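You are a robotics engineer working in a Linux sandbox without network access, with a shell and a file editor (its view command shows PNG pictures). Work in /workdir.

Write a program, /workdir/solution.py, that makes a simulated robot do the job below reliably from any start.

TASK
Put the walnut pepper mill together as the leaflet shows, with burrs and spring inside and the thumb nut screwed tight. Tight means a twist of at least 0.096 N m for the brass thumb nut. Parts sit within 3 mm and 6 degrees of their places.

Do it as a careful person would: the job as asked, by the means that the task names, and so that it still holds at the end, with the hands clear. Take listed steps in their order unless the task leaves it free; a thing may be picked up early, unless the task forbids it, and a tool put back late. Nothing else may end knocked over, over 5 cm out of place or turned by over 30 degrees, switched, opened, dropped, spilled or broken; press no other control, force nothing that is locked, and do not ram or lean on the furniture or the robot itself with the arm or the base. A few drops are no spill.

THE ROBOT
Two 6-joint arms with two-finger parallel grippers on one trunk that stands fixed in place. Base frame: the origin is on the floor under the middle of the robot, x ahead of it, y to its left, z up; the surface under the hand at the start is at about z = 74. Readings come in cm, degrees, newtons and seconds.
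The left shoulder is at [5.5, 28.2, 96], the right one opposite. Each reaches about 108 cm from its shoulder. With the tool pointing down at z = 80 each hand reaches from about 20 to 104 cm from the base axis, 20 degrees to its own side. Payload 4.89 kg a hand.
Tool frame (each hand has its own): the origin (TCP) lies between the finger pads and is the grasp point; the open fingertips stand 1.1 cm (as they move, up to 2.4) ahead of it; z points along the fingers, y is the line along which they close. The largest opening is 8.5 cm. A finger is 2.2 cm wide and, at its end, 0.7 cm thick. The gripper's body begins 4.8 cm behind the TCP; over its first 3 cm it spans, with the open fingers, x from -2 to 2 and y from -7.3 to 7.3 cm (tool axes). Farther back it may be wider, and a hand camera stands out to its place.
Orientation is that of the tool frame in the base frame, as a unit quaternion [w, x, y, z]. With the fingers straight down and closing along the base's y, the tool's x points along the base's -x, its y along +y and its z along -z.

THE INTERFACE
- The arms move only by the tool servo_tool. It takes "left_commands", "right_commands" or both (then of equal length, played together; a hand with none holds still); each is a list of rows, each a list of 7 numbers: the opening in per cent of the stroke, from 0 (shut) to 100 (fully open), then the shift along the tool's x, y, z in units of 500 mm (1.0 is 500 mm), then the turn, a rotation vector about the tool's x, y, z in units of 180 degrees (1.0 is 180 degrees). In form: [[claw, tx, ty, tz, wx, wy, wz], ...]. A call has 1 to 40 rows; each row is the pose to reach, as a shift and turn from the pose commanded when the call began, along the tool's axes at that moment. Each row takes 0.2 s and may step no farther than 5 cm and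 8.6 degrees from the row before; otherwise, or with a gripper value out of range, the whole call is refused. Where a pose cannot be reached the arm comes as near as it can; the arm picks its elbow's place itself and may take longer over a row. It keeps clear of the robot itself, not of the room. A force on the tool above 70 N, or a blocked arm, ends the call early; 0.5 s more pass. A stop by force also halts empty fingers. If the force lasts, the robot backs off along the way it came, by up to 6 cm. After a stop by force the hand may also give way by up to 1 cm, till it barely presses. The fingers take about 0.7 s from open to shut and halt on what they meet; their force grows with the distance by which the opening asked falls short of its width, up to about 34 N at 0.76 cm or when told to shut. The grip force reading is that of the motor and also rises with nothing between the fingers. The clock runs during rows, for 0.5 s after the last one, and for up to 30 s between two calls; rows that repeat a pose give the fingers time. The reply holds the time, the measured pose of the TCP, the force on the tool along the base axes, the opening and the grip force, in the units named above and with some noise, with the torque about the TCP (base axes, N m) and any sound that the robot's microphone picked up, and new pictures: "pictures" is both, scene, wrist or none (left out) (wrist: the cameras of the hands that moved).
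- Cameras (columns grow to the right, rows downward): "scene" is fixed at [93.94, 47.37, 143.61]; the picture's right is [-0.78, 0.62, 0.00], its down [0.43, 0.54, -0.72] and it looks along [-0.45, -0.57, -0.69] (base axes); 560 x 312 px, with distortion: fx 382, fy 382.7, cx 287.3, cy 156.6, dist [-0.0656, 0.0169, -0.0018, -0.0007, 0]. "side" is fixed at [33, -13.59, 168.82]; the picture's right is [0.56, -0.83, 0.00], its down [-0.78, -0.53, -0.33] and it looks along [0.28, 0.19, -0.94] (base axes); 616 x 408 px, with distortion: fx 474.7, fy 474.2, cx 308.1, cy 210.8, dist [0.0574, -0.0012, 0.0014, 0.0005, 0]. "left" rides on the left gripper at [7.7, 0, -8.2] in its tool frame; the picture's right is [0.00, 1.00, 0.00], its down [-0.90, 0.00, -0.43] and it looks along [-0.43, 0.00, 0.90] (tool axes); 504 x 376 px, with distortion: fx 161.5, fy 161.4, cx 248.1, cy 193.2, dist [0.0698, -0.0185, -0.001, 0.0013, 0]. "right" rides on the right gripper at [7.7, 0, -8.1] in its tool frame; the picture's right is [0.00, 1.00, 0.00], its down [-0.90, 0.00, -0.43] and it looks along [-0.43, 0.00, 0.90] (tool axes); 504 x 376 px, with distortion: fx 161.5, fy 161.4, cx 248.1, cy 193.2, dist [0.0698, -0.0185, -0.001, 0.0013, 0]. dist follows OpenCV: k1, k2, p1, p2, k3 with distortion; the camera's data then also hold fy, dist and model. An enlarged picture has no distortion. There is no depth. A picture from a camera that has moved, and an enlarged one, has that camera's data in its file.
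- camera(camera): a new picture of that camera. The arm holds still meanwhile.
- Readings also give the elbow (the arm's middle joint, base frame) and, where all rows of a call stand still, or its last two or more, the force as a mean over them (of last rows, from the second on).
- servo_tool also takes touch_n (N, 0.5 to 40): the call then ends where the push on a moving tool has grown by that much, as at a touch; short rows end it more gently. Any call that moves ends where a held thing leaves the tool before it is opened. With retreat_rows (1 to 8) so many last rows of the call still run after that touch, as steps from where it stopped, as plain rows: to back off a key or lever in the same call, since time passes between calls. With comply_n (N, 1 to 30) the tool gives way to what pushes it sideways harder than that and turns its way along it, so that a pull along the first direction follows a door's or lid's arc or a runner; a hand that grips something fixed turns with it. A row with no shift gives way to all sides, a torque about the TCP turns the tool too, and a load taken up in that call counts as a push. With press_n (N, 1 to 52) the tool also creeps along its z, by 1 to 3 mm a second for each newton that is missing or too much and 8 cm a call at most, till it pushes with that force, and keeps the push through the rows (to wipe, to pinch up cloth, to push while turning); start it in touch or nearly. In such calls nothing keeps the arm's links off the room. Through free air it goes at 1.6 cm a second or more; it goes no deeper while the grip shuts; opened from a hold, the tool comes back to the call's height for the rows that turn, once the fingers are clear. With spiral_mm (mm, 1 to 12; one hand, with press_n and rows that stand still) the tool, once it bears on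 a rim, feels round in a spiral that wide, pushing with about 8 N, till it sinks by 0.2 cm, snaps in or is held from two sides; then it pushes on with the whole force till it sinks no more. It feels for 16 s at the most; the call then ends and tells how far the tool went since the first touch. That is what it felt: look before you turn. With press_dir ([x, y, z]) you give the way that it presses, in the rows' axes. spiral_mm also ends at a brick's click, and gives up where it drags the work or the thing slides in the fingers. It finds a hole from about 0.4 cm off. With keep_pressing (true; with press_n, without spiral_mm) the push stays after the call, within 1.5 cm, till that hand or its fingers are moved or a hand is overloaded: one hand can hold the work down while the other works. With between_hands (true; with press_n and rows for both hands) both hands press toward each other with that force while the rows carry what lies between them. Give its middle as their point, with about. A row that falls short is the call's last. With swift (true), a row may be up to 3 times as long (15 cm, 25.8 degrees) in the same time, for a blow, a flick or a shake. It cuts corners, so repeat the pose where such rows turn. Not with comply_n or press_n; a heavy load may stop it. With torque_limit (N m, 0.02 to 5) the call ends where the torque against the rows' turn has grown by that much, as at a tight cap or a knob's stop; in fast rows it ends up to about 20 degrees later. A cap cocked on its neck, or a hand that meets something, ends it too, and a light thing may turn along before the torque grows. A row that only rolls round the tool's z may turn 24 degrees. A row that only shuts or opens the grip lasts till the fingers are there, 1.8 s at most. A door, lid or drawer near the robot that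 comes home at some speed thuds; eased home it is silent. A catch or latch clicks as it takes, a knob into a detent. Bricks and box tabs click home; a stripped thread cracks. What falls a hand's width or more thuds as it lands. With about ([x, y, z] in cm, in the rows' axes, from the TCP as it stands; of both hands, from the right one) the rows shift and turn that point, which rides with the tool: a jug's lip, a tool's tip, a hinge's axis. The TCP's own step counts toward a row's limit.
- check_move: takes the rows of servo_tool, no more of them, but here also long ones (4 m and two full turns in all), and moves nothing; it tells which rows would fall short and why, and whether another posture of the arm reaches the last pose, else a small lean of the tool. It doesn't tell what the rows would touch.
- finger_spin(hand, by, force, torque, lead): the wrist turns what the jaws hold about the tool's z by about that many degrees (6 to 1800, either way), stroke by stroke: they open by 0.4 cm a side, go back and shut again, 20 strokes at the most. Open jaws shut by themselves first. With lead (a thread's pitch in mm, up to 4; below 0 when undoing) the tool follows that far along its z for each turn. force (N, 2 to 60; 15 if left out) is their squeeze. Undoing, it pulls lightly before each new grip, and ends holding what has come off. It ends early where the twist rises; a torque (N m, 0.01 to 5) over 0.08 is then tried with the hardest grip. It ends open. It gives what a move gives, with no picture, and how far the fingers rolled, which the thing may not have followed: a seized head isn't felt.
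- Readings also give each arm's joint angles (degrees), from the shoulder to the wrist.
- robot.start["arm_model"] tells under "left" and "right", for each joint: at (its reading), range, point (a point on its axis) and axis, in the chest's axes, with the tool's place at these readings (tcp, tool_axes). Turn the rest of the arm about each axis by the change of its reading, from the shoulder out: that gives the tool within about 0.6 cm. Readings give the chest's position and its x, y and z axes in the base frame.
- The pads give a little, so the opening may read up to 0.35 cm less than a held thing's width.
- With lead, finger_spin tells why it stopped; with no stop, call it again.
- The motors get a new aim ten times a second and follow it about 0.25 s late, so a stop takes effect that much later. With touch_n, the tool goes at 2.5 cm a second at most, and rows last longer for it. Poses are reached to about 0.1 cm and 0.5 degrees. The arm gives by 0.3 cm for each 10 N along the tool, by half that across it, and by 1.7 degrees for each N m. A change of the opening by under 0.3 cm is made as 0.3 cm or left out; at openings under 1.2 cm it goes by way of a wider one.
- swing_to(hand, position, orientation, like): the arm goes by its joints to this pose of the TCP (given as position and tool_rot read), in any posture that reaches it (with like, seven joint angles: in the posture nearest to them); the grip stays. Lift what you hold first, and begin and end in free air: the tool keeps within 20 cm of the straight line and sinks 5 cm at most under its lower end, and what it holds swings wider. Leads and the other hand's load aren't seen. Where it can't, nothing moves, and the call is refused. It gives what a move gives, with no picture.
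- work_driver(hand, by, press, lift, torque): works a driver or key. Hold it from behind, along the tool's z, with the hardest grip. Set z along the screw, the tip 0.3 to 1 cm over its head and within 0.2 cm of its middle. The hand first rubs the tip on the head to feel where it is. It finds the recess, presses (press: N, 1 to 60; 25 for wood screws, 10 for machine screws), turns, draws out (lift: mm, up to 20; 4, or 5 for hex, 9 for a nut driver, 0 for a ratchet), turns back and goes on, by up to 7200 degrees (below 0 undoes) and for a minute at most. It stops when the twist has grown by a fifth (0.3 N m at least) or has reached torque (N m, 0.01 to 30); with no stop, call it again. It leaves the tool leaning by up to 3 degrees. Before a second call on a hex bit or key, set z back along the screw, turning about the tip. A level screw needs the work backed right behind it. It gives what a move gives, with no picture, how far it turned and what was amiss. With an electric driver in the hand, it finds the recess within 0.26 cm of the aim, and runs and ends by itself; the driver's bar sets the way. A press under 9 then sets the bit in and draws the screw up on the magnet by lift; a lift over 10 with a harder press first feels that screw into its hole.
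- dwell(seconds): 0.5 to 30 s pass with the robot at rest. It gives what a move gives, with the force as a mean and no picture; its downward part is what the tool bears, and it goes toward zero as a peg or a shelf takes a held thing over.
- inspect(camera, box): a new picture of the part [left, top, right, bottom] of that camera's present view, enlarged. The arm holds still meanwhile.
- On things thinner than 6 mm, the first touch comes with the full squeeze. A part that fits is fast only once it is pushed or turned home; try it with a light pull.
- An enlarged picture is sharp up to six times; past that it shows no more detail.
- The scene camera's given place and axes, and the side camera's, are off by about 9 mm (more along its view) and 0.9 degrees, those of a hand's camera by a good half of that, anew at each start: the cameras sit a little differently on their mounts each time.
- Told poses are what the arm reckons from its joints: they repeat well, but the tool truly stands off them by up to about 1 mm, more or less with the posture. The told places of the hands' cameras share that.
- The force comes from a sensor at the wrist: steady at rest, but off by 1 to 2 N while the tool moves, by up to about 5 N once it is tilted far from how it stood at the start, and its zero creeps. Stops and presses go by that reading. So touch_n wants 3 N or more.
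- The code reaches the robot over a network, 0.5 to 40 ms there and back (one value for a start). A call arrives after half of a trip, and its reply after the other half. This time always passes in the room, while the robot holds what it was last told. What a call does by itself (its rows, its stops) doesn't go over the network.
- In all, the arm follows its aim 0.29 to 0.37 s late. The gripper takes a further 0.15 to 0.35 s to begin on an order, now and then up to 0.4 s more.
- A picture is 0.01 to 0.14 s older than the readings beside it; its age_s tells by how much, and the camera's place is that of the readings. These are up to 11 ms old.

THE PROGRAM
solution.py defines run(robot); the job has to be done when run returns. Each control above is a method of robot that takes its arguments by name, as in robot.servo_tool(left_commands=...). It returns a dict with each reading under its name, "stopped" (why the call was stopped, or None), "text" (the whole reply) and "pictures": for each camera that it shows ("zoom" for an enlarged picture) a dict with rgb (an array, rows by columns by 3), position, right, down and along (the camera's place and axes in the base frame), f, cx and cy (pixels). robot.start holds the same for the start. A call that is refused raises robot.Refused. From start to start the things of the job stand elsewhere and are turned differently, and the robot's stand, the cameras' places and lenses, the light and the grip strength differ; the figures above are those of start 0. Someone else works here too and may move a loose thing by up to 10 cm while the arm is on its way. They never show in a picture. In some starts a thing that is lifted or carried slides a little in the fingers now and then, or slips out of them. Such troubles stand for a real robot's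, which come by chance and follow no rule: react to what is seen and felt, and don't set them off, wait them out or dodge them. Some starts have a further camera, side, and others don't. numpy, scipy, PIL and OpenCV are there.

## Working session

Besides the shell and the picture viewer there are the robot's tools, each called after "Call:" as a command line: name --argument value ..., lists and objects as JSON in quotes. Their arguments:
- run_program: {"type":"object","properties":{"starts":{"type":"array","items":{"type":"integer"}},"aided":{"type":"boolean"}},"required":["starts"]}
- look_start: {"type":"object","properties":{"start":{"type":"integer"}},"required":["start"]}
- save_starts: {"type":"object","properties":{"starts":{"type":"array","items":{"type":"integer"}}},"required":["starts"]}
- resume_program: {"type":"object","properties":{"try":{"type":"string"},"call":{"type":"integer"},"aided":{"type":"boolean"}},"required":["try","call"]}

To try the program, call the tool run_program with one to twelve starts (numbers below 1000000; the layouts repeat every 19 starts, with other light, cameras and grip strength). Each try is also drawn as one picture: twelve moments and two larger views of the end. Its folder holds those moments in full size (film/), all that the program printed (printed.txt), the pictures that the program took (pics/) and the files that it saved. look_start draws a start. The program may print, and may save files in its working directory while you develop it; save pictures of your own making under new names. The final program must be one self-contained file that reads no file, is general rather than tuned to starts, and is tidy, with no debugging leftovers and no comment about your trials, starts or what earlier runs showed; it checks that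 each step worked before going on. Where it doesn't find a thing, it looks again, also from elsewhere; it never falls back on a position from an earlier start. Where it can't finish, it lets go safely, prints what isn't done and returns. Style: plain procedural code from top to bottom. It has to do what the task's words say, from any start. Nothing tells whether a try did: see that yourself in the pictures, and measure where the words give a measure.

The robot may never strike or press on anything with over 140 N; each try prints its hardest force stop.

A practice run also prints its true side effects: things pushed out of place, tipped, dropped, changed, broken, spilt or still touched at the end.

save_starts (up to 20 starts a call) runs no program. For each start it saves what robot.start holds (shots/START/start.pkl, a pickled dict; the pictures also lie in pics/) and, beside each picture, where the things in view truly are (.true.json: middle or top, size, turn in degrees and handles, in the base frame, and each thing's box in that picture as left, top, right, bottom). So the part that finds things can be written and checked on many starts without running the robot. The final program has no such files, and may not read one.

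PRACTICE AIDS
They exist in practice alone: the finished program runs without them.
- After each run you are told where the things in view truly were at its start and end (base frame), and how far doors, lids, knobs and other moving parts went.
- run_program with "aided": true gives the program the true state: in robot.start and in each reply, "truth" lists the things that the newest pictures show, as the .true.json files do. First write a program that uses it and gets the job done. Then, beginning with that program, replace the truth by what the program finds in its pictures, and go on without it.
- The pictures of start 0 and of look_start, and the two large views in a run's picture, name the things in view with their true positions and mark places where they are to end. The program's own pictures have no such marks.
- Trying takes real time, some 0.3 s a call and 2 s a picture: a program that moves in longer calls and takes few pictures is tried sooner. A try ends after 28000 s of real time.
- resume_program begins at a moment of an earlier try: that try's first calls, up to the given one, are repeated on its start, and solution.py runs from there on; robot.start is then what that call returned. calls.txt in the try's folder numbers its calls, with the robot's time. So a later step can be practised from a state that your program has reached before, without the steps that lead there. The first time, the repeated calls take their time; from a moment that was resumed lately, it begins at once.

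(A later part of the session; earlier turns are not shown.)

View /workdir/pics/s.png

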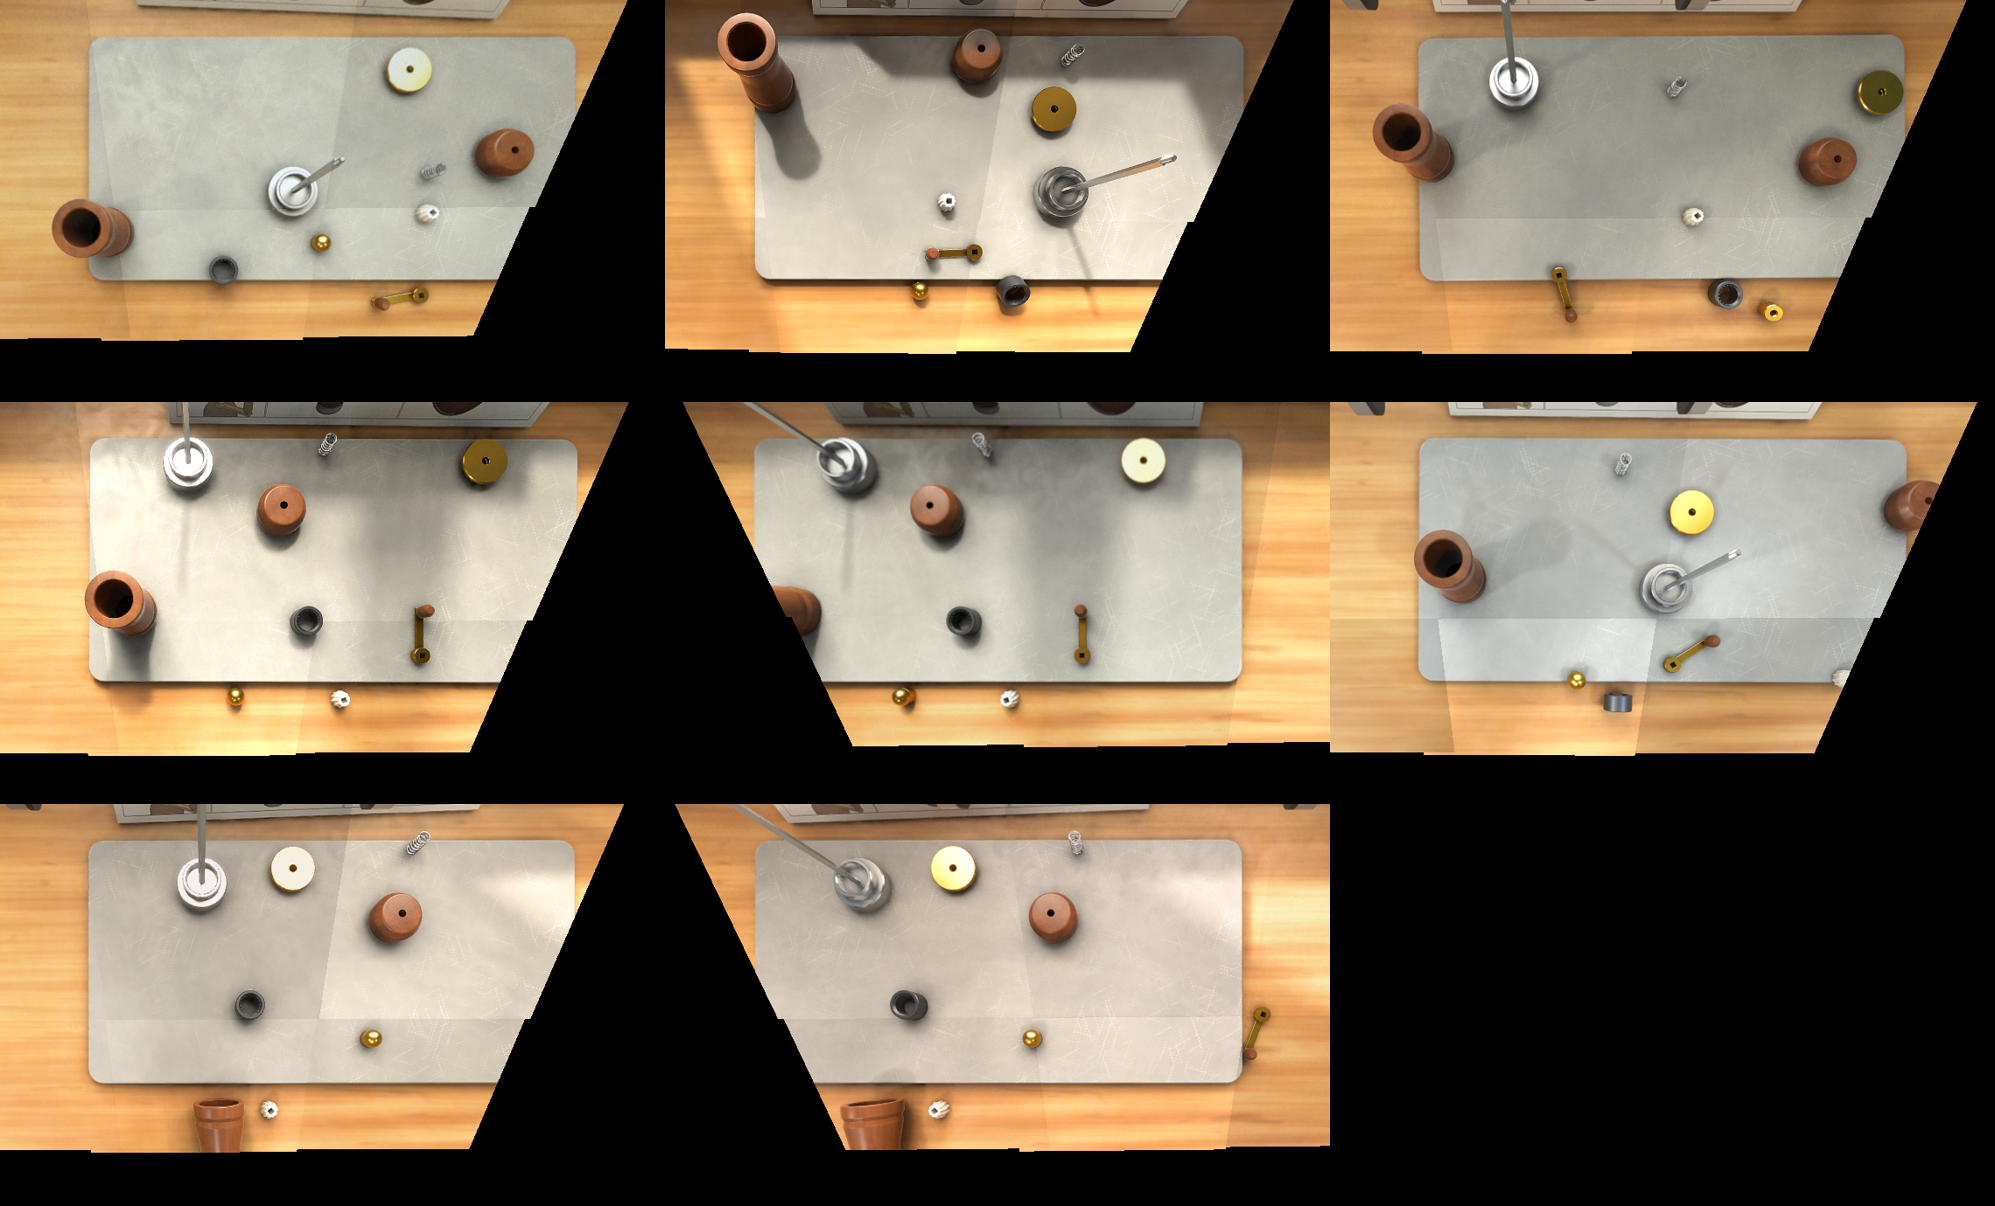

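```bash
cd /workdir; ls; ls dev; cat dev/p0_head.py; cat dev/p1_models.py
```

```text
dev
dump.py
pics
runs
shots
solution.py
start0
ba.py
cals.pkl
dv.py
e1.py
e2.py
e3.py
e4.py
e5.py
fcals.pkl
lib0.py
meas.py
mk.sh
p0_head.py
p1_models.py
p2_fit.py
sheet.py
t_cal.py
t_fin.py
t_fin2.py
"""Put the walnut pepper mill together.

Lengths are in cm, angles in degrees, poses are 4 x 4 matrices.  A part's own
frame has its origin in the middle of its underside and z along its bore.
"""
import cv2
import numpy as np
from scipy.optimize import linear_sum_assignment
from scipy.spatial.transform import Rotation

UP = np.array([0.0, 0.0, 1.0])


class Trouble(Exception):
    """A step that could not be done."""


# ---------------------------------------------------------------- poses

def turn(vector):
    return Rotation.from_rotvec(np.radians(vector)).as_matrix()


def turn_vector(rot):
    return np.degrees(Rotation.from_matrix(rot).as_rotvec())


def frame(position=(0, 0, 0), rot=np.eye(3)):
    pose = np.eye(4)
    pose[:3, :3] = rot
    pose[:3, 3] = position
    return pose


def inverse(pose):
    return frame(-pose[:3, :3].T @ pose[:3, 3], pose[:3, :3].T)


def place(pose, points):
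    return np.asarray(points, float) @ pose[:3, :3].T + pose[:3, 3]


def shifted(pose, shift):
    return frame(shift) @ pose


def turned(pose, vector, pivot):
    return frame(pivot, turn(vector)) @ frame(-np.asarray(pivot, float)) @ pose


def unit(v):
    v = np.asarray(v, float)
    return v / np.maximum(np.linalg.norm(v, axis=-1, keepdims=True), 1e-9)


def angle(a, b):
    return np.degrees(np.arccos(np.clip(unit(a) @ unit(b), -1, 1)))


def wrap(value, period=360.0):
    return (value + period / 2) % period - period / 2


def level(heading):
    return np.array([np.cos(np.radians(heading)), np.sin(np.radians(heading)), 0.0])


def heading_of(v):
    return np.degrees(np.arctan2(v[1], v[0]))


def swing(a, b):
    """The shortest rotation that takes direction a to direction b."""
    axis = np.cross(unit(a), unit(b))
    if np.linalg.norm(axis) < 1e-6:
        axis = np.cross(a, [0.6, 0.8, 0.01])
    return turn(unit(axis) * angle(a, b))


def tool_rot(heading, lean=0.0):
    """Fingers down, the camera's side toward heading, leaning so that the camera rises."""
    return turn([0, 0, heading]) @ turn([0, -lean, 0]) @ np.diag([1.0, -1.0, -1.0])


# ---------------------------------------------------------------- shapes

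def oblong(x, y, corners=(0.0, 0.0)):
    """A rectangle with these half sides as (angles, radii); corners rounds its two ends in y."""
    points = []
    for k, (sx, sy) in enumerate(((1, 1), (-1, 1), (-1, -1), (1, -1))):
        r = corners[k // 2]
        arc = (k + np.linspace(0, 1, 6 if r else 1)) * np.pi / 2
        points += list(np.c_[sx * (x - r) + r * np.cos(arc), sy * (y - r) + r * np.sin(arc)])
    x, y = np.transpose(points)
    return np.arctan2(y, x) % (2 * np.pi), np.hypot(x, y)


CIRCLE = np.arange(48) * np.pi / 24, np.ones(48)
SQUARE = oblong(1, 1)


def body(profile, section=CIRCLE, at=(0, 0, 0), twist=0.0):
    """A section scaled along z by a profile of (radius, height) pairs."""
    angles, radii = section
    corners = np.c_[radii * np.cos(angles), radii * np.sin(angles)]
    sides = np.roll(corners, -1, 0) - corners
    outward = unit(sides[:, ::-1] * [1, -1])
    fine = np.radians(np.arange(720) / 2)
    k = (np.searchsorted(angles, fine, "right") - 1) % len(angles)
    reach = (corners[k] * outward[k]).sum(1) / (outward[k] * np.c_[np.cos(fine), np.sin(fine)]).sum(1)
    return dict(profile=np.array(profile, float), section=section, reach=reach, at=np.array(at, float), twist=twist)


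def within(shape, points, margin):
    p = points - shape["at"]
    radius, height = shape["profile"].T
    limit = np.interp(p[..., 2], height, radius)
    if shape["section"] is not CIRCLE:
        bearing = np.degrees(np.arctan2(p[..., 1], p[..., 0])) - shape["twist"] * p[..., 2]
        limit = limit * shape["reach"][np.int32(bearing * 2 + 1440.5) % 720]
    return (np.hypot(p[..., 0], p[..., 1]) < limit + margin) & \
        (p[..., 2] > height[0] - margin) & (p[..., 2] < height[-1] + margin)


def solid_at(model, points, margin=0.025):
    inside = np.zeros(points.shape[:-1], bool)
    for outer, bore in model["solids"]:
        here = within(outer, points, -margin)
        inside |= here if bore is None else here & ~within(bore, points, margin)
    return inside


def body_edges(shape, hollow, spacing):
    """Rows of (point, tangent, the two faces' normals, length, sharp) along a body's mesh edges."""
    angles, radii = shape["section"]
    rings = np.array([np.c_[r * radii * np.cos(angles + np.radians(shape["twist"] * z)),
                            r * radii * np.sin(angles + np.radians(shape["twist"] * z)), np.full(len(radii), z)]
                      for r, z in shape["profile"]]) + shape["at"]
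    ahead = np.roll(rings, -1, 1)
    faces = unit(np.cross(ahead[1:] - rings[:-1], rings[1:] - ahead[:-1])) * (-1 if hollow else 1)
    cap = np.tile(UP, (1, len(radii), 1))
    capped = np.concatenate([-cap, faces, cap])
    rows = []
    for a, b, n1, n2, limit in ((rings, ahead, capped[:-1], capped[1:], 0.85),
                                (rings[:-1], rings[1:], faces, np.roll(faces, 1, 1), 0.3)):
        for p, q, u, v in zip(*(x.reshape(-1, 3) for x in (a, b, n1, n2))):
            length = np.linalg.norm(q - p)
            count = int(length / spacing) + 1
            rows += [np.r_[p + (q - p) * (k + 0.5) / count, unit(q - p), u, v, length / count, u @ v < limit]
                     for k in range(count)]
    return np.array(rows)


def make_model(solids, spacing=0.2):
    edges = np.concatenate([body_edges(shape, k == 1, spacing)
                            for pair in solids for k, shape in enumerate(pair) if shape is not None])
    low, high = edges[:, :3].min(0), edges[:, :3].max(0)
    return dict(solids=solids, edges=edges, middle=(low + high) / 2, size=np.linalg.norm(high - low))


FLUTES = np.arange(60) * np.pi / 30, 1 + 0.07 * np.cos(np.arange(60) * np.pi / 3)
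SOLIDS = {
    "foot": [(body([(2.7, 0), (2.8, 0.1), (2.8, 1.3), (2.7, 1.4)]), None),
             (body([(2.13, 1.4), (2.13, 2.32), (2.05, 2.4)]), body([(1.65, 1.4), (1.65, 2.28), (1.77, 2.4)])),
             (body([(0.25, 1.4), (0.25, 13.55)], SQUARE), None),
             (body([(0.25, 13.55), (0.25, 14.55), (0.15, 14.75)]), None)],
    "cone": [(body([(0.94, 0), (0.89, 0.85), (0.66, 1.6)], FLUTES), body([(0.28, 0), (0.28, 1.6)], SQUARE))],
    "ring": [(body([(1.52, 0), (1.6, 0.08), (1.6, 1.72), (1.52, 1.8)]),
              body([(1.25, 0), (1.08, 0.17), (1.08, 1.63), (1.25, 1.8)]))],
    "spring": [(body([(0.65, 0), (0.65, 2.4)]), body([(0.52, 0), (0.52, 2.4)]))],
    "barrel": [(body([(2.75, 0), (2.8, 0.1), (2.8, 1.05), (2.6, 1.45), (2.67, 2.05), (2.2, 5.2), (2.42, 7.4),
                      (2.52, 8.0), (2.52, 8.7), (2.45, 8.8)]),
                body([(2.3, 0), (2.2, 0.1), (2.2, 1.1), (1.7, 1.11), (1.7, 8.7), (1.8, 8.8)]))],
    "disc": [(body([(1.56, 0), (1.64, 0.08), (1.64, 0.6)]), body([(0.58, 0), (0.43, 0.15), (0.43, 0.6)])),
             (body([(2.44, 0.6), (2.5, 0.66), (2.5, 0.89), (2.44, 0.95)]), body([(0.43, 0.6), (0.43, 0.95)]))],
    "head": [(body([(2.38, 0), (2.63, 0.45), (2.58, 1.6), (2.5, 1.9), (2.1, 2.5)]),
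              body([(0.6, 0), (0.43, 0.17), (0.43, 2.5)]))],
    "crank": [(body([(0.85, 0), (0.85, 0.6)]), body([(0.28, 0), (0.28, 0.6)], SQUARE)),
              (body([(1, 0.1), (1, 0.4)], oblong(2.2, 0.45), at=(2.9, 0, 0)), None),
              (body([(0.4, 0.4), (0.7, 0.9), (0.7, 1.6), (0.4, 2.2)], at=(4.9, 0, 0)), None)],
    "nut": [(body([(0.93, 0), (1.0, 0.07), (1.0, 1.25), (0.9, 1.52), (0.5, 1.83), (0.01, 1.93)]),
             body([(0.42, 0), (0.28, 0.14), (0.28, 1.2)]))],
}
MODELS = {name: make_model(solids) for name, solids in SOLIDS.items()}
PAD = oblong(1.095, 1.875, (0.49, 0))
PADS = make_model([(body([(1, a), (1, b)], PAD, at=(0, -0.72, 0)), None)
                   for a, b in ((4.27, 4.43), (4.43, 4.935), (-4.43, -4.27), (-4.935, -4.43))], 0.1)
PADS_IN_TOOL = frame(rot=turn([90, 0, 0]))
```

```bash
cd /workdir; cat dev/p2_fit.py; cat dev/dv.py; cat dev/t_cal.py; cat dev/lib0.py
```

```text
# ---------------------------------------------------------------- matching shapes to pictures

def make_view(rgb, pose, f, cx, cy, blocks=()):
    """A pinhole picture with its colour gradients; blocks are boxes that hide what is behind them."""
    image = cv2.GaussianBlur(np.float32(rgb), (0, 0), 1.1)
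    gx, gy = (cv2.Sobel(image, cv2.CV_32F, *d, scale=0.125) for d in ((1, 0), (0, 1)))
    xx, xy, yy = (gx * gx).sum(2), (gx * gy).sum(2), (gy * gy).sum(2)
    floor = max(2.5 * np.sqrt(np.percentile(xx + yy, 40)), 2.0)
    return dict(image=image, tensor=np.dstack([xx, xy, yy]), floor=floor, pose=pose, f=f,
                centre=np.array([cx, cy]), blocks=blocks, maps={})


def project(view, points):
    p = (np.asarray(points, float) - view["pose"][:3, 3]) @ view["pose"][:3, :3]
    depth = np.maximum(p[..., 2:], 0.5)
    return view["centre"] + view["f"] * p[..., :2] / depth, depth[..., 0]


def ray(view, pixels):
    flat = (np.asarray(pixels, float) - view["centre"]) / view["f"]
    return np.concatenate([flat, np.ones_like(flat[..., :1])], -1) @ view["pose"][:3, :3].T


def sample(image, pixels):
    return cv2.remap(image, np.float32(pixels), None, cv2.INTER_LINEAR)


def blocked(view, points):
    hidden = np.zeros(len(points), bool)
    for to_box, half in view["blocks"]:
        start = place(to_box, view["pose"][:3, 3])
        step = place(to_box, points) - start + 1e-9
        a, b = (-half - start) / step, (half - start) / step
        enter, leave = np.minimum(a, b).max(1), np.maximum(a, b).min(1)
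        hidden |= (enter < leave) & (enter < 0.995) & (leave > 0)
    return hidden


def outline(model, pose, view):
    """The edges that a model shows in a view: points, pixels, pixel normals and lengths in cm."""
    eye = place(inverse(pose), view["pose"][:3, 3])
    edges = model["edges"]
    look = eye - edges[:, :3]
    a, b = (look * edges[:, 6:9]).sum(1), (look * edges[:, 9:12]).sum(1)
    edges = edges[(a * b < 0) | ((edges[:, 13] > 0) & (a > 0))]
    look = unit(eye - edges[:, :3])
    steps = 0.05 + model["size"] * np.linspace(0, 1, 22) ** 2
    edges = edges[~solid_at(model, edges[:, None, :3] + look[:, None] * steps[:, None]).any(1)]
    points = place(pose, edges[:, :3])
    pixels, depth = project(view, points)
    along = (project(view, points + 0.01 * edges[:, 3:6] @ pose[:3, :3].T)[0] - pixels) * 100
    length = edges[:, 12] * np.linalg.norm(along, axis=1) * depth / view["f"]
    keep = (pixels > 3).all(1) & (pixels < np.array(view["image"].shape[1::-1]) - 4).all(1) & ~blocked(view, points)
    return points[keep], pixels[keep], unit(along[keep])[:, ::-1] * [1, -1], length[keep]


def nearest_edges(view, pixels, normals, spread):
    """For each outline point: how far along its normal the picture has an edge, and how sure that is."""
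    reach = int(2.5 * spread) + 2
    offsets = np.arange(-reach, reach + 1.0)
    tensor = sample(view["tensor"], pixels[:, None] + normals[:, None] * offsets[:, None])
    nx, ny = normals[:, :1], normals[:, 1:]
    across = np.maximum(tensor[..., 0] * nx * nx + 2 * tensor[..., 1] * nx * ny + tensor[..., 2] * ny * ny, 0)
    total = tensor[..., 0] + tensor[..., 2] + 1e-6
    strength = np.sqrt(across)
    sure = (across / total) ** 4 * across / (across + view["floor"] ** 2)
    left, middle, right = strength[:, :-2], strength[:, 1:-1], strength[:, 2:]
    peak = (middle > left) & (middle >= right)
    where = offsets[1:-1] + 0.5 * (left - right) / np.minimum(left + right - 2 * middle, -1e-6) * peak
    worth = peak * sure[:, 1:-1] * np.exp(-0.5 * (where / spread) ** 2)
    best = np.argmax(worth * middle ** 0.3, 1)
    rows = np.arange(len(best))
    return where[rows, best], worth[rows, best]


def refine(pairs, pose, loose, spreads=(6, 4, 3, 2, 2, 1.5, 1.5)):
    """Move a pose till the model's edges lie on those of the pictures.

    pairs are (model, view); loose gives how far the pose may be off along and about x, y and z.
    """
    pivot = pairs[0][0]["middle"]
    moved = np.zeros(6)
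    stiffness = np.diag(1 / np.r_[loose[:3], np.radians(loose[3:])] ** 2)
    for spread in spreads:
        centre = place(pose, pivot)
        normal, right = stiffness.copy(), -stiffness @ moved
        for model, view in pairs:
            points, pixels, normals, length = outline(model, pose, view)
            if len(points) < 3:
                continue
            gap, worth = nearest_edges(view, pixels, normals, spread)
            depth = project(view, points)[1][:, None]
            slope = (normals * (pixels - view["centre"])).sum(1, keepdims=True)
            push = np.c_[view["f"] * normals, -slope] / depth @ view["pose"][:3, :3].T
            rows = np.c_[push, np.cross(points - centre, push)]
            weight = worth * length * view["f"] / depth[:, 0] / 12 / spread ** 2
            normal += rows.T @ (rows * weight[:, None])
            right += rows.T @ (gap * weight)
        step = np.linalg.solve(normal, right)
        moved += step
        pose = shifted(turned(pose, np.degrees(step[3:]), centre), step[:3])
    return pose


def support(pairs, pose, spread=1.5):
    """How much of the outline the pictures bear out: (cm borne out, cm in all)."""
    found = total = 0.0
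    for model, view in pairs:
        _, pixels, normals, length = outline(model, pose, view)
        if len(pixels) >= 3:
            found += nearest_edges(view, pixels, normals, spread)[1] @ length
            total += length.sum()
    return found, max(total, 1e-6)


def edge_field(view, blur):
    """The picture's thinned edges as doubled directions, smeared over blur pixels."""
    blur = round(1.3 ** round(np.log(max(blur, 0.9)) / np.log(1.3)), 2)
    maps = view["maps"]
    if 0 not in maps:
        xx, xy, yy = np.moveaxis(view["tensor"], 2, 0)
        total = xx + yy
        across = 0.5 * np.arctan2(2 * xy, xx - yy)
        step = np.dstack([np.cos(across), np.sin(across)])
        here = np.dstack(np.meshgrid(np.arange(xx.shape[1]), np.arange(xx.shape[0])))
        thin = (total >= sample(total, here + step)) & (total > sample(total, here - step))
        strong = thin * total / (total + view["floor"] ** 2) ** 2
        maps[0] = np.float32(np.dstack([(xx - yy) * strong, 2 * xy * strong]))
    if blur not in maps:
        field = cv2.GaussianBlur(maps[0], (0, 0), blur) * np.float32(2.5 * blur)
        maps[blur] = field / np.maximum(np.linalg.norm(field, axis=2, keepdims=True), 1)
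    return maps[blur]


def scan(pairs, pose, shifts, step, count=120):
    """The outline's match at each of many shifts of a pose: (cm borne out for each, cm in all)."""
    found, total = np.zeros(len(shifts)), 1e-6
    for model, view in pairs:
        points, _, normals, length = outline(model, pose, view)
        if len(points) < 3:
            continue
        pick = np.searchsorted(np.cumsum(length), (np.arange(count) + 0.5) / count * length.sum())
        nx, ny = np.float32(normals[pick].T)
        rot, eye = view["pose"][:3, :3], view["pose"][:3, 3]
        local, moves = np.float32((points[pick] - eye) @ rot), np.float32(shifts @ rot)
        field = edge_field(view, 0.55 * step * view["f"] / local[:, 2].mean())
        for first in range(0, len(shifts), 8000):
            x, y, z = (moves[first:first + 8000, k, None] + local[:, k] for k in range(3))
            seen = cv2.remap(field, x / z * np.float32(view["f"]) + np.float32(view["centre"][0]),
                             y / z * np.float32(view["f"]) + np.float32(view["centre"][1]), cv2.INTER_LINEAR)
            found[first:first + 8000] += (seen[..., 0] @ (nx * nx - ny * ny) + seen[..., 1] @ (2 * nx * ny)) \
                * length.sum() / count
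        total += length.sum()
    return found, total


def lattice(reach, step):
    axes = [np.arange(-int(r / step), int(r / step) + 1) * step for r in reach]
    return np.stack(np.meshgrid(*axes, indexing="ij"), -1).reshape(-1, 3)


def settle(pairs, poses, shifts, step, loose, keep=4):
    """The best fit from several starting poses, each tried at all shifts: (pose, share borne out)."""
    starts = []
    for pose in poses:
        found, total = scan(pairs, pose, shifts, step)
        starts.append((found.max() - 0.2 * total, shifted(pose, shifts[found.argmax()])))
    fits = []
    for _, pose in sorted(starts, key=lambda s: -s[0])[:keep]:
        pose = refine(pairs, pose, loose)
        found, total = support(pairs, pose)
        fits.append((found - 0.3 * total, pose, found / total))
    return max(fits, key=lambda s: s[0])[1:]


import os,sys,pickle,glob,time
import numpy as np
np.set_printoptions(precision=3, suppress=True, linewidth=160)
for _f in sorted(glob.glob('/workdir/dev/p[0-9]_*.py')): exec(compile(open(_f).read(),_f,'exec'))
from PIL import Image, ImageDraw
def L(f): return pickle.load(open(f,'rb'))
CAL0={'right':np.array([0.235,0.55,0.236,0.049,-0.192,-0.327]),'left':np.array([-0.594,0.104,0.82,-0.369,0.243,-0.157])}
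def told(z):
    u,s,v=np.linalg.svd(np.array([z['right'],z['down'],z['along']]).T); return frame(z['position'],u@v)
def V(z,cal=CAL0,blocks=()):
    c=cal[z['cam']]
    return make_view(z['rgb'],told(z)@frame(c[:3],turn(c[3:])),z['f'],z['cx'],z['cy'],blocks)
def draw(view,items,s=1.0,text='',crop=None,gamma=0.7):
    im=np.uint8(255*(np.clip(view['image'],0,255)/255)**gamma)
    o=np.zeros(2)
    if crop is not None:
        c,half=crop; u,d=project(view,c); h=half*view['f']/d; o=u-h; s=s/(2*h)
        im=cv2.warpAffine(im,np.array([[s,0,-o[0]*s+s/2-.5],[0,s,-o[1]*s+s/2-.5]]),(int(round(2*h*s)),)*2,flags=cv2.INTER_CUBIC)
    elif s!=1: im=cv2.resize(im,None,fx=s,fy=s,interpolation=cv2.INTER_CUBIC)
    m=Image.fromarray(im); d=ImageDraw.Draw(m)
    for model,pose in items:
        P,u,n,l=outline(model,pose,view)
        if len(P)<3: continue
        g,w=nearest_edges(view,u,n,1.5)
        for a,b,ww in zip((u-o+.5)*s-.5,n,w):
            t=b[::-1]*[1,-1]*1.2
            d.line([tuple(a-t),tuple(a+t)],fill=(0,255,0) if ww>.4 else (255,0,0))
    d.text((3,3),text,fill=(255,0,255))
    return m
def grid(ims,cols,out='/workdir/pics/s.png'):
    w=max(m.width for m in ims);h=max(m.height for m in ims)
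    W=Image.new('RGB',(w*cols,h*((len(ims)+cols-1)//cols)))
    for i,m in enumerate(ims): W.paste(m,((i%cols)*w,(i//cols)*h))
    W.save(out)
NAMES={'mill foot':'foot','white cone burr':'cone','grey ring burr':'ring','steel spring':'spring','walnut barrel':'barrel','brass bearing disc':'disc','walnut mill head':'head','brass crank':'crank','brass thumb nut':'nut'}
def truth_pose(t):
    p=np.array(t['centre'],float); p[2]=t['foot_top_z'][0]
    if t['name']=='brass crank': p-=2.4*level(t['yaw'])
    return frame(p,turn([0,0,t['yaw']]))
def rect(view,pose,xr,yr,s=150,step=.2,plane='xy',z=0,gamma=.7):
    xs=np.arange(xr[0],xr[1],1/s); ys=np.arange(yr[1],yr[0],-1/s)
    X,Y=np.meshgrid(xs,ys); P=np.dstack([X,Y,0*X+z] if plane=='xy' else [X,0*X+z,Y])
    u=np.float32(project(view,place(pose,P))[0])
    im=cv2.remap(view.get('rgb',view['image']),u,None,cv2.INTER_CUBIC)
    m=Image.fromarray(np.uint8(255*(np.clip(im,0,255)/255.)**gamma)).convert('RGBA'); ov=Image.new('RGBA',m.size,(0,0,0,0)); d=ImageDraw.Draw(ov)
    for x in np.arange(np.ceil(xr[0]/step)*step,xr[1],step):
        d.line([((x-xr[0])*s,0),((x-xr[0])*s,m.height)],fill=(0,255,255,60)); d.text(((x-xr[0])*s+2,2),'%g'%round(x,2),fill=(255,0,255,255))
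    for y in np.arange(np.ceil(yr[0]/step)*step,yr[1],step):
        d.line([(0,(yr[1]-y)*s),(m.width,(yr[1]-y)*s)],fill=(0,255,255,60)); d.text((2,(yr[1]-y)*s+1),'%g'%round(y,2),fill=(255,0,255,255))
    return Image.alpha_composite(m,ov).convert('RGB')
from dv import *
CALS=L('cals.pkl')
ZERO={'left':np.zeros(6),'right':np.zeros(6)}
FC={}
E=[]
for s in CALS:
  FC[s]={}
  for h in('left','right'):
    Z=[L(f'../runs/007_start{s}/fin_{h}_{k}.pkl') for k in 'ab']
    p,R=Z[0]['tool'][h]; tool=frame(p,R); t=time.time()
    pr=[(PADS,V(z,ZERO)) for z in Z]
    T,q=settle(pr,[tool@PADS_IN_TOOL],lattice([1.5]*3,.12),.12,[.5]*3+[2]*3)
    T=refine(pr,T,[.5]*3+[2]*3)
    C=told(Z[0]); corr=inverse(C)@tool@PADS_IN_TOOL@inverse(T)@C
    FC[s][h]=np.r_[corr[:3,3],turn_vector(corr[:3,:3])]
    E.append(FC[s][h]-CALS[s][h])
    print(s,h,'%.2f'%q,FC[s][h],E[-1],'%.1f'%(time.time()-t), (inverse(tool)@C)[:3,3])
print(np.mean(E,0))
pickle.dump(FC,open('fcals.pkl','wb'))
ims=[]
for s in CALS:
  for h in('left','right'):
    Z=[L(f) for f in sorted(glob.glob(f'../runs/007_start{s}/sur_{h}_*.pkl'))]
    B=np.array(Z[0]['truth']['grey plastic board']['centre'])
    X,Y=np.meshgrid(np.arange(18,-28,-.1),np.arange(38,-38,-.1),indexing='ij'); P=np.dstack([X+B[0],Y+B[1],0*X+75.2])
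    im=np.zeros(X.shape+(3,),np.uint8)
    for z in Z:
        v=V(z,FC[s]); u=project(v,P)[0]; ok=(u>0).all(2)&(u<[503,375]).all(2)
        im[ok]=sample(z['rgb'],u)[ok]
    if h=='left' or s in(7,18): ims.append(Image.fromarray(im).resize((665,402)))
grid(ims,3)
import numpy as np, cv2, pickle
from scipy.spatial.transform import Rotation as Rot
np.set_printoptions(precision=3, suppress=True, linewidth=160)
G = {}
def init(robot):
    G['robot']=robot; G['r']=robot.start; G['n']=0
    G['grip']={h: float(np.clip(robot.start[h+'_grip_width']/8.5*100,0,100)) for h in ('left','right')}
    G['truth']={}
    note(robot.start)
def note(r):
    if 'left_position' in r: G['r']=r
    for t in r.get('truth',[]) or []: G['truth'][t['name']]=t
    return r
def pose(h, r=None):
    r = r or G['r']
    q=r[h+'_tool_rot']
    return np.array(r[h+'_position'],float), Rot.from_quat([q[1],q[2],q[3],q[0]]).as_matrix()
def rv(v): return Rot.from_rotvec(np.radians(v)).as_matrix()
DOWN=np.diag([-1.,1,-1])
def ori(az, tilt=0):
    return rv([0,0,az])@rv([0,-tilt,0])@DOWN
def rows_to(h,p,R,grip=None,step=4.0,turn=8.0,hold=0):
    p0,R0=pose(h)
    d=R0.T@(np.array(p)-p0); w=np.degrees(Rot.from_matrix(R0.T@R).as_rotvec())
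    n=int(max(1,np.ceil(np.linalg.norm(d)/step),np.ceil(np.linalg.norm(w)/turn)))
    g=G['grip'][h] if grip is None else grip
    G['grip'][h]=g
    rows=[[g,*(d*k/n/50),*(w*k/n/180)] for k in range(1,n+1)]
    return rows+[rows[-1]]*hold
def move(h,p,R=None,grip=None,step=4.0,turn=8.0,hold=0,**kw):
    if R is None: R=pose(h)[1]
    while True:
        rows=rows_to(h,p,R,grip,step,turn,hold)
        r=note(G['robot'].servo_tool(**{h+'_commands':[[float(x) for x in a] for a in rows[:40]]},**kw))
        if len(rows)<=40 or r['stopped']: break
    p1,R1=pose(h)
    if r["stopped"]: print("move",h,p,r["stopped"])
    return r
CAMP=np.array([7.7,0,-8.15])
def proj(pic,P):
    d=np.array(P)-pic['position']
    return np.array([pic['cx']+pic['f']*(d@pic['right'])/(d@pic['along']), pic['cy']+pic['f']*(d@pic['down'])/(d@pic['along'])])
def zoom(cam,P,size,name=None):
    if cam in('left','right'):
        p,R=pose(cam)
        pic=dict(position=p+R@CAMP,right=R@[0,1,0],down=R@[-.903,0,-.43],along=R@[-.43,0,.903],f=161.5,cx=248.1,cy=193.2)
        W,H=504,376
    else:
        pic=G['robot'].start['pictures'][cam]; H,W=pic['rgb'].shape[:2]
    u=proj(pic,P); z=(np.array(P)-pic['position'])@pic['along']
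    h=max(pic['f']*size/2/z,H/12); w=h*W/H
    u=np.clip(u,[w,h],[W-w,H-h])
    r=note(G['robot'].inspect(camera=cam,box=[int(round(x)) for x in (u[0]-w,u[1]-h,u[0]+w,u[1]+h)]))
    z=r['pictures']['zoom']
    z['tool']={k:pose(k) for k in('left','right')}; z['cam']=cam; z['truth']=dict(G['truth'])
    G['n']+=1
    name=name or 'z%03d'%G['n']
    pickle.dump(z,open(name+'.pkl','wb'))
    return z
def box(cam,b,name):
    r=note(G['robot'].inspect(camera=cam,box=b))
    z=r['pictures']['zoom']
    z['tool']={k:pose(k) for k in('left','right')}; z['cam']=cam; z['truth']=dict(G['truth']); z['box']=b
    z['width']={k:G['r'][k+'_grip_width'] for k in('left','right')}
    pickle.dump(z,open(name+'.pkl','wb'))
    return z
def view(h,P,dist,R,v=-10):
    d=R@rv([0,-25.5-v,0])@[0,0,1]
    return np.array(P)-d*dist-R@CAMP
```

```bash
cd /workdir; ls runs runs/003_start0 runs/004_start0 runs/006_start0 | tr '\n' ' '; ls start0/pics; cat shots/0/pics/*scene*.true.json | head -c 2500
```

```text
runs: 002_start0 003_start0 004_start0 005_start0 006_start0 007_start0 007_start12 007_start18 007_start3 007_start5 007_start7  runs/003_start0: brass_bearing_disc_obl.pkl brass_bearing_disc_top.pkl brass_crank_obl.pkl brass_crank_top.pkl brass_thumb_nut_obl.pkl brass_thumb_nut_top.pkl calls.txt film film.png grey_ring_burr_obl.pkl grey_ring_burr_obl2.pkl grey_ring_burr_top.pkl mill_foot_obl.pkl mill_foot_obl2.pkl mill_foot_top.pkl pics printed.txt solution.py steel_spring_obl.pkl steel_spring_top.pkl walnut_barrel_obl.pkl walnut_barrel_obl2.pkl walnut_barrel_top.pkl walnut_mill_head_obl.pkl walnut_mill_head_top.pkl white_cone_burr_obl.pkl white_cone_burr_top.pkl  runs/004_start0: cal_left_0.pkl cal_left_1.pkl cal_left_2.pkl cal_left_3.pkl cal_left_4.pkl cal_left_5.pkl cal_left_6.pkl cal_left_7.pkl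 cal_right_0.pkl cal_right_1.pkl cal_right_2.pkl cal_right_3.pkl cal_right_4.pkl cal_right_5.pkl cal_right_6.pkl cal_right_7.pkl calls.txt film film.png fin_left_a.pkl fin_left_b.pkl fin_left_c.pkl fin_right_a.pkl fin_right_b.pkl fin_right_c.pkl foot0.pkl foot1.pkl foot2.pkl grip_back.pkl grip_back25.pkl grip_side.pkl grip_side25.pkl grip_side25z.pkl pics printed.txt solution.py tip0.pkl tip1.pkl tip2.pkl  runs/006_start0: barrel_a.pkl barrel_b.pkl barrel_u0.pkl barrel_u1.pkl calls.txt cone_a.pkl cone_b.pkl cone_u0.pkl cone_u1.pkl crank_a.pkl crank_b.pkl crank_u0.pkl crank_u1.pkl disc_a.pkl disc_b.pkl disc_u0.pkl disc_u1.pkl film film.png foot_a.pkl foot_b.pkl foot_u0.pkl head_a.pkl head_b.pkl head_u0.pkl head_u1.pkl nut_a.pkl nut_b.pkl nut_u0.pkl nut_u1.pkl pics printed.txt ring_a.pkl ring_b.pkl ring_u0.pkl ring_u1.pkl solution.py spring_a.pkl spring_b.pkl spring_u0.pkl spring_u1.pkl 000_left.json
000_left.png
000_right.json
000_right.png
000_scene.json
000_scene.png
000_side.json
000_side.png
{"time_s": 0.0, "things": [{"name": "mill foot", "centre": [61.8, -2.1, 82.6], "size": [5.6, 5.6, 14.8], "yaw": 85.0, "tilt": 0, "foot_top_z": [75.2, 89.9], "box": [249, 141, 273, 198]}, {"name": "white cone burr", "centre": [59.4, -17.4, 76.0], "size": [1.9, 1.9, 1.6], "yaw": -50.0, "tilt": 0, "foot_top_z": [75.2, 76.8], "box": [229, 143, 237, 151]}, {"name": "grey ring burr", "centre": [53.1, 5.6, 76.1], "size": [3.2, 3.2, 1.8], "yaw": 170.0, "tilt": 0, "foot_top_z": [75.2, 77.0], "box": [304, 180, 318, 195]}, {"name": "steel spring", "centre": [64.0, -17.7, 76.4], "size": [1.3, 1.3, 2.4], "yaw": -45.0, "tilt": 0, "foot_top_z": [75.2, 77.6], "box": [214, 148, 221, 158]}, {"name": "walnut barrel", "centre": [57.3, 18.5, 79.6], "size": [5.6, 5.6, 8.8], "yaw": 161.0, "tilt": 0, "foot_top_z":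 [75.2, 84.0], "box": [323, 199, 354, 247]}, {"name": "brass bearing disc", "centre": [75.5, -15.3, 75.7], "size": [5.0, 5.0, 1.0], "yaw": -63.0, "tilt": 0, "foot_top_z": [75.2, 76.1], "box": [171, 173, 192, 189]}, {"name": "walnut mill head", "centre": [66.0, -25.6, 76.4], "size": [5.2, 5.2, 2.5], "yaw": -66.0, "tilt": 0, "foot_top_z": [75.2, 77.7], "box": [184, 132, 206, 150]}, {"name": "brass crank", "centre": [49.6, -15.1, 75.1], "size": [6.5, 1.7, 2.2], "yaw": 100.0, "tilt": 0, "foot_top_z": [74.0, 76.2], "box": [260, 133, 279, 147]}, {"name": "brass thumb nut", "centre": [56.1, -5.4, 76.1], "size": [2.0, 2.0, 1.9], "yaw": -23.0, "tilt": 0, "foot_top_z": [75.2, 77.1], "box": [268, 163, 276, 172]}, {"name": "grey plastic board", "centre": [65.8, -7.0, 74.6], "size": [56.0, 28.0, 1.2], "yaw": -90.0, "tilt": 0, "foot_top_z": [74.0, 75.2], "box": [135, 109, 359, 308]}, {"name": "pepper mill leaflet", "centre": [92.7, -5.8, 87.3], "size": [42.0, 19.3, 26.5], "yaw": -92.0, "tilt": 0, "foot_top_z": [74.0, 100.5], "box": [24, 110, 222, 322]}]}
```

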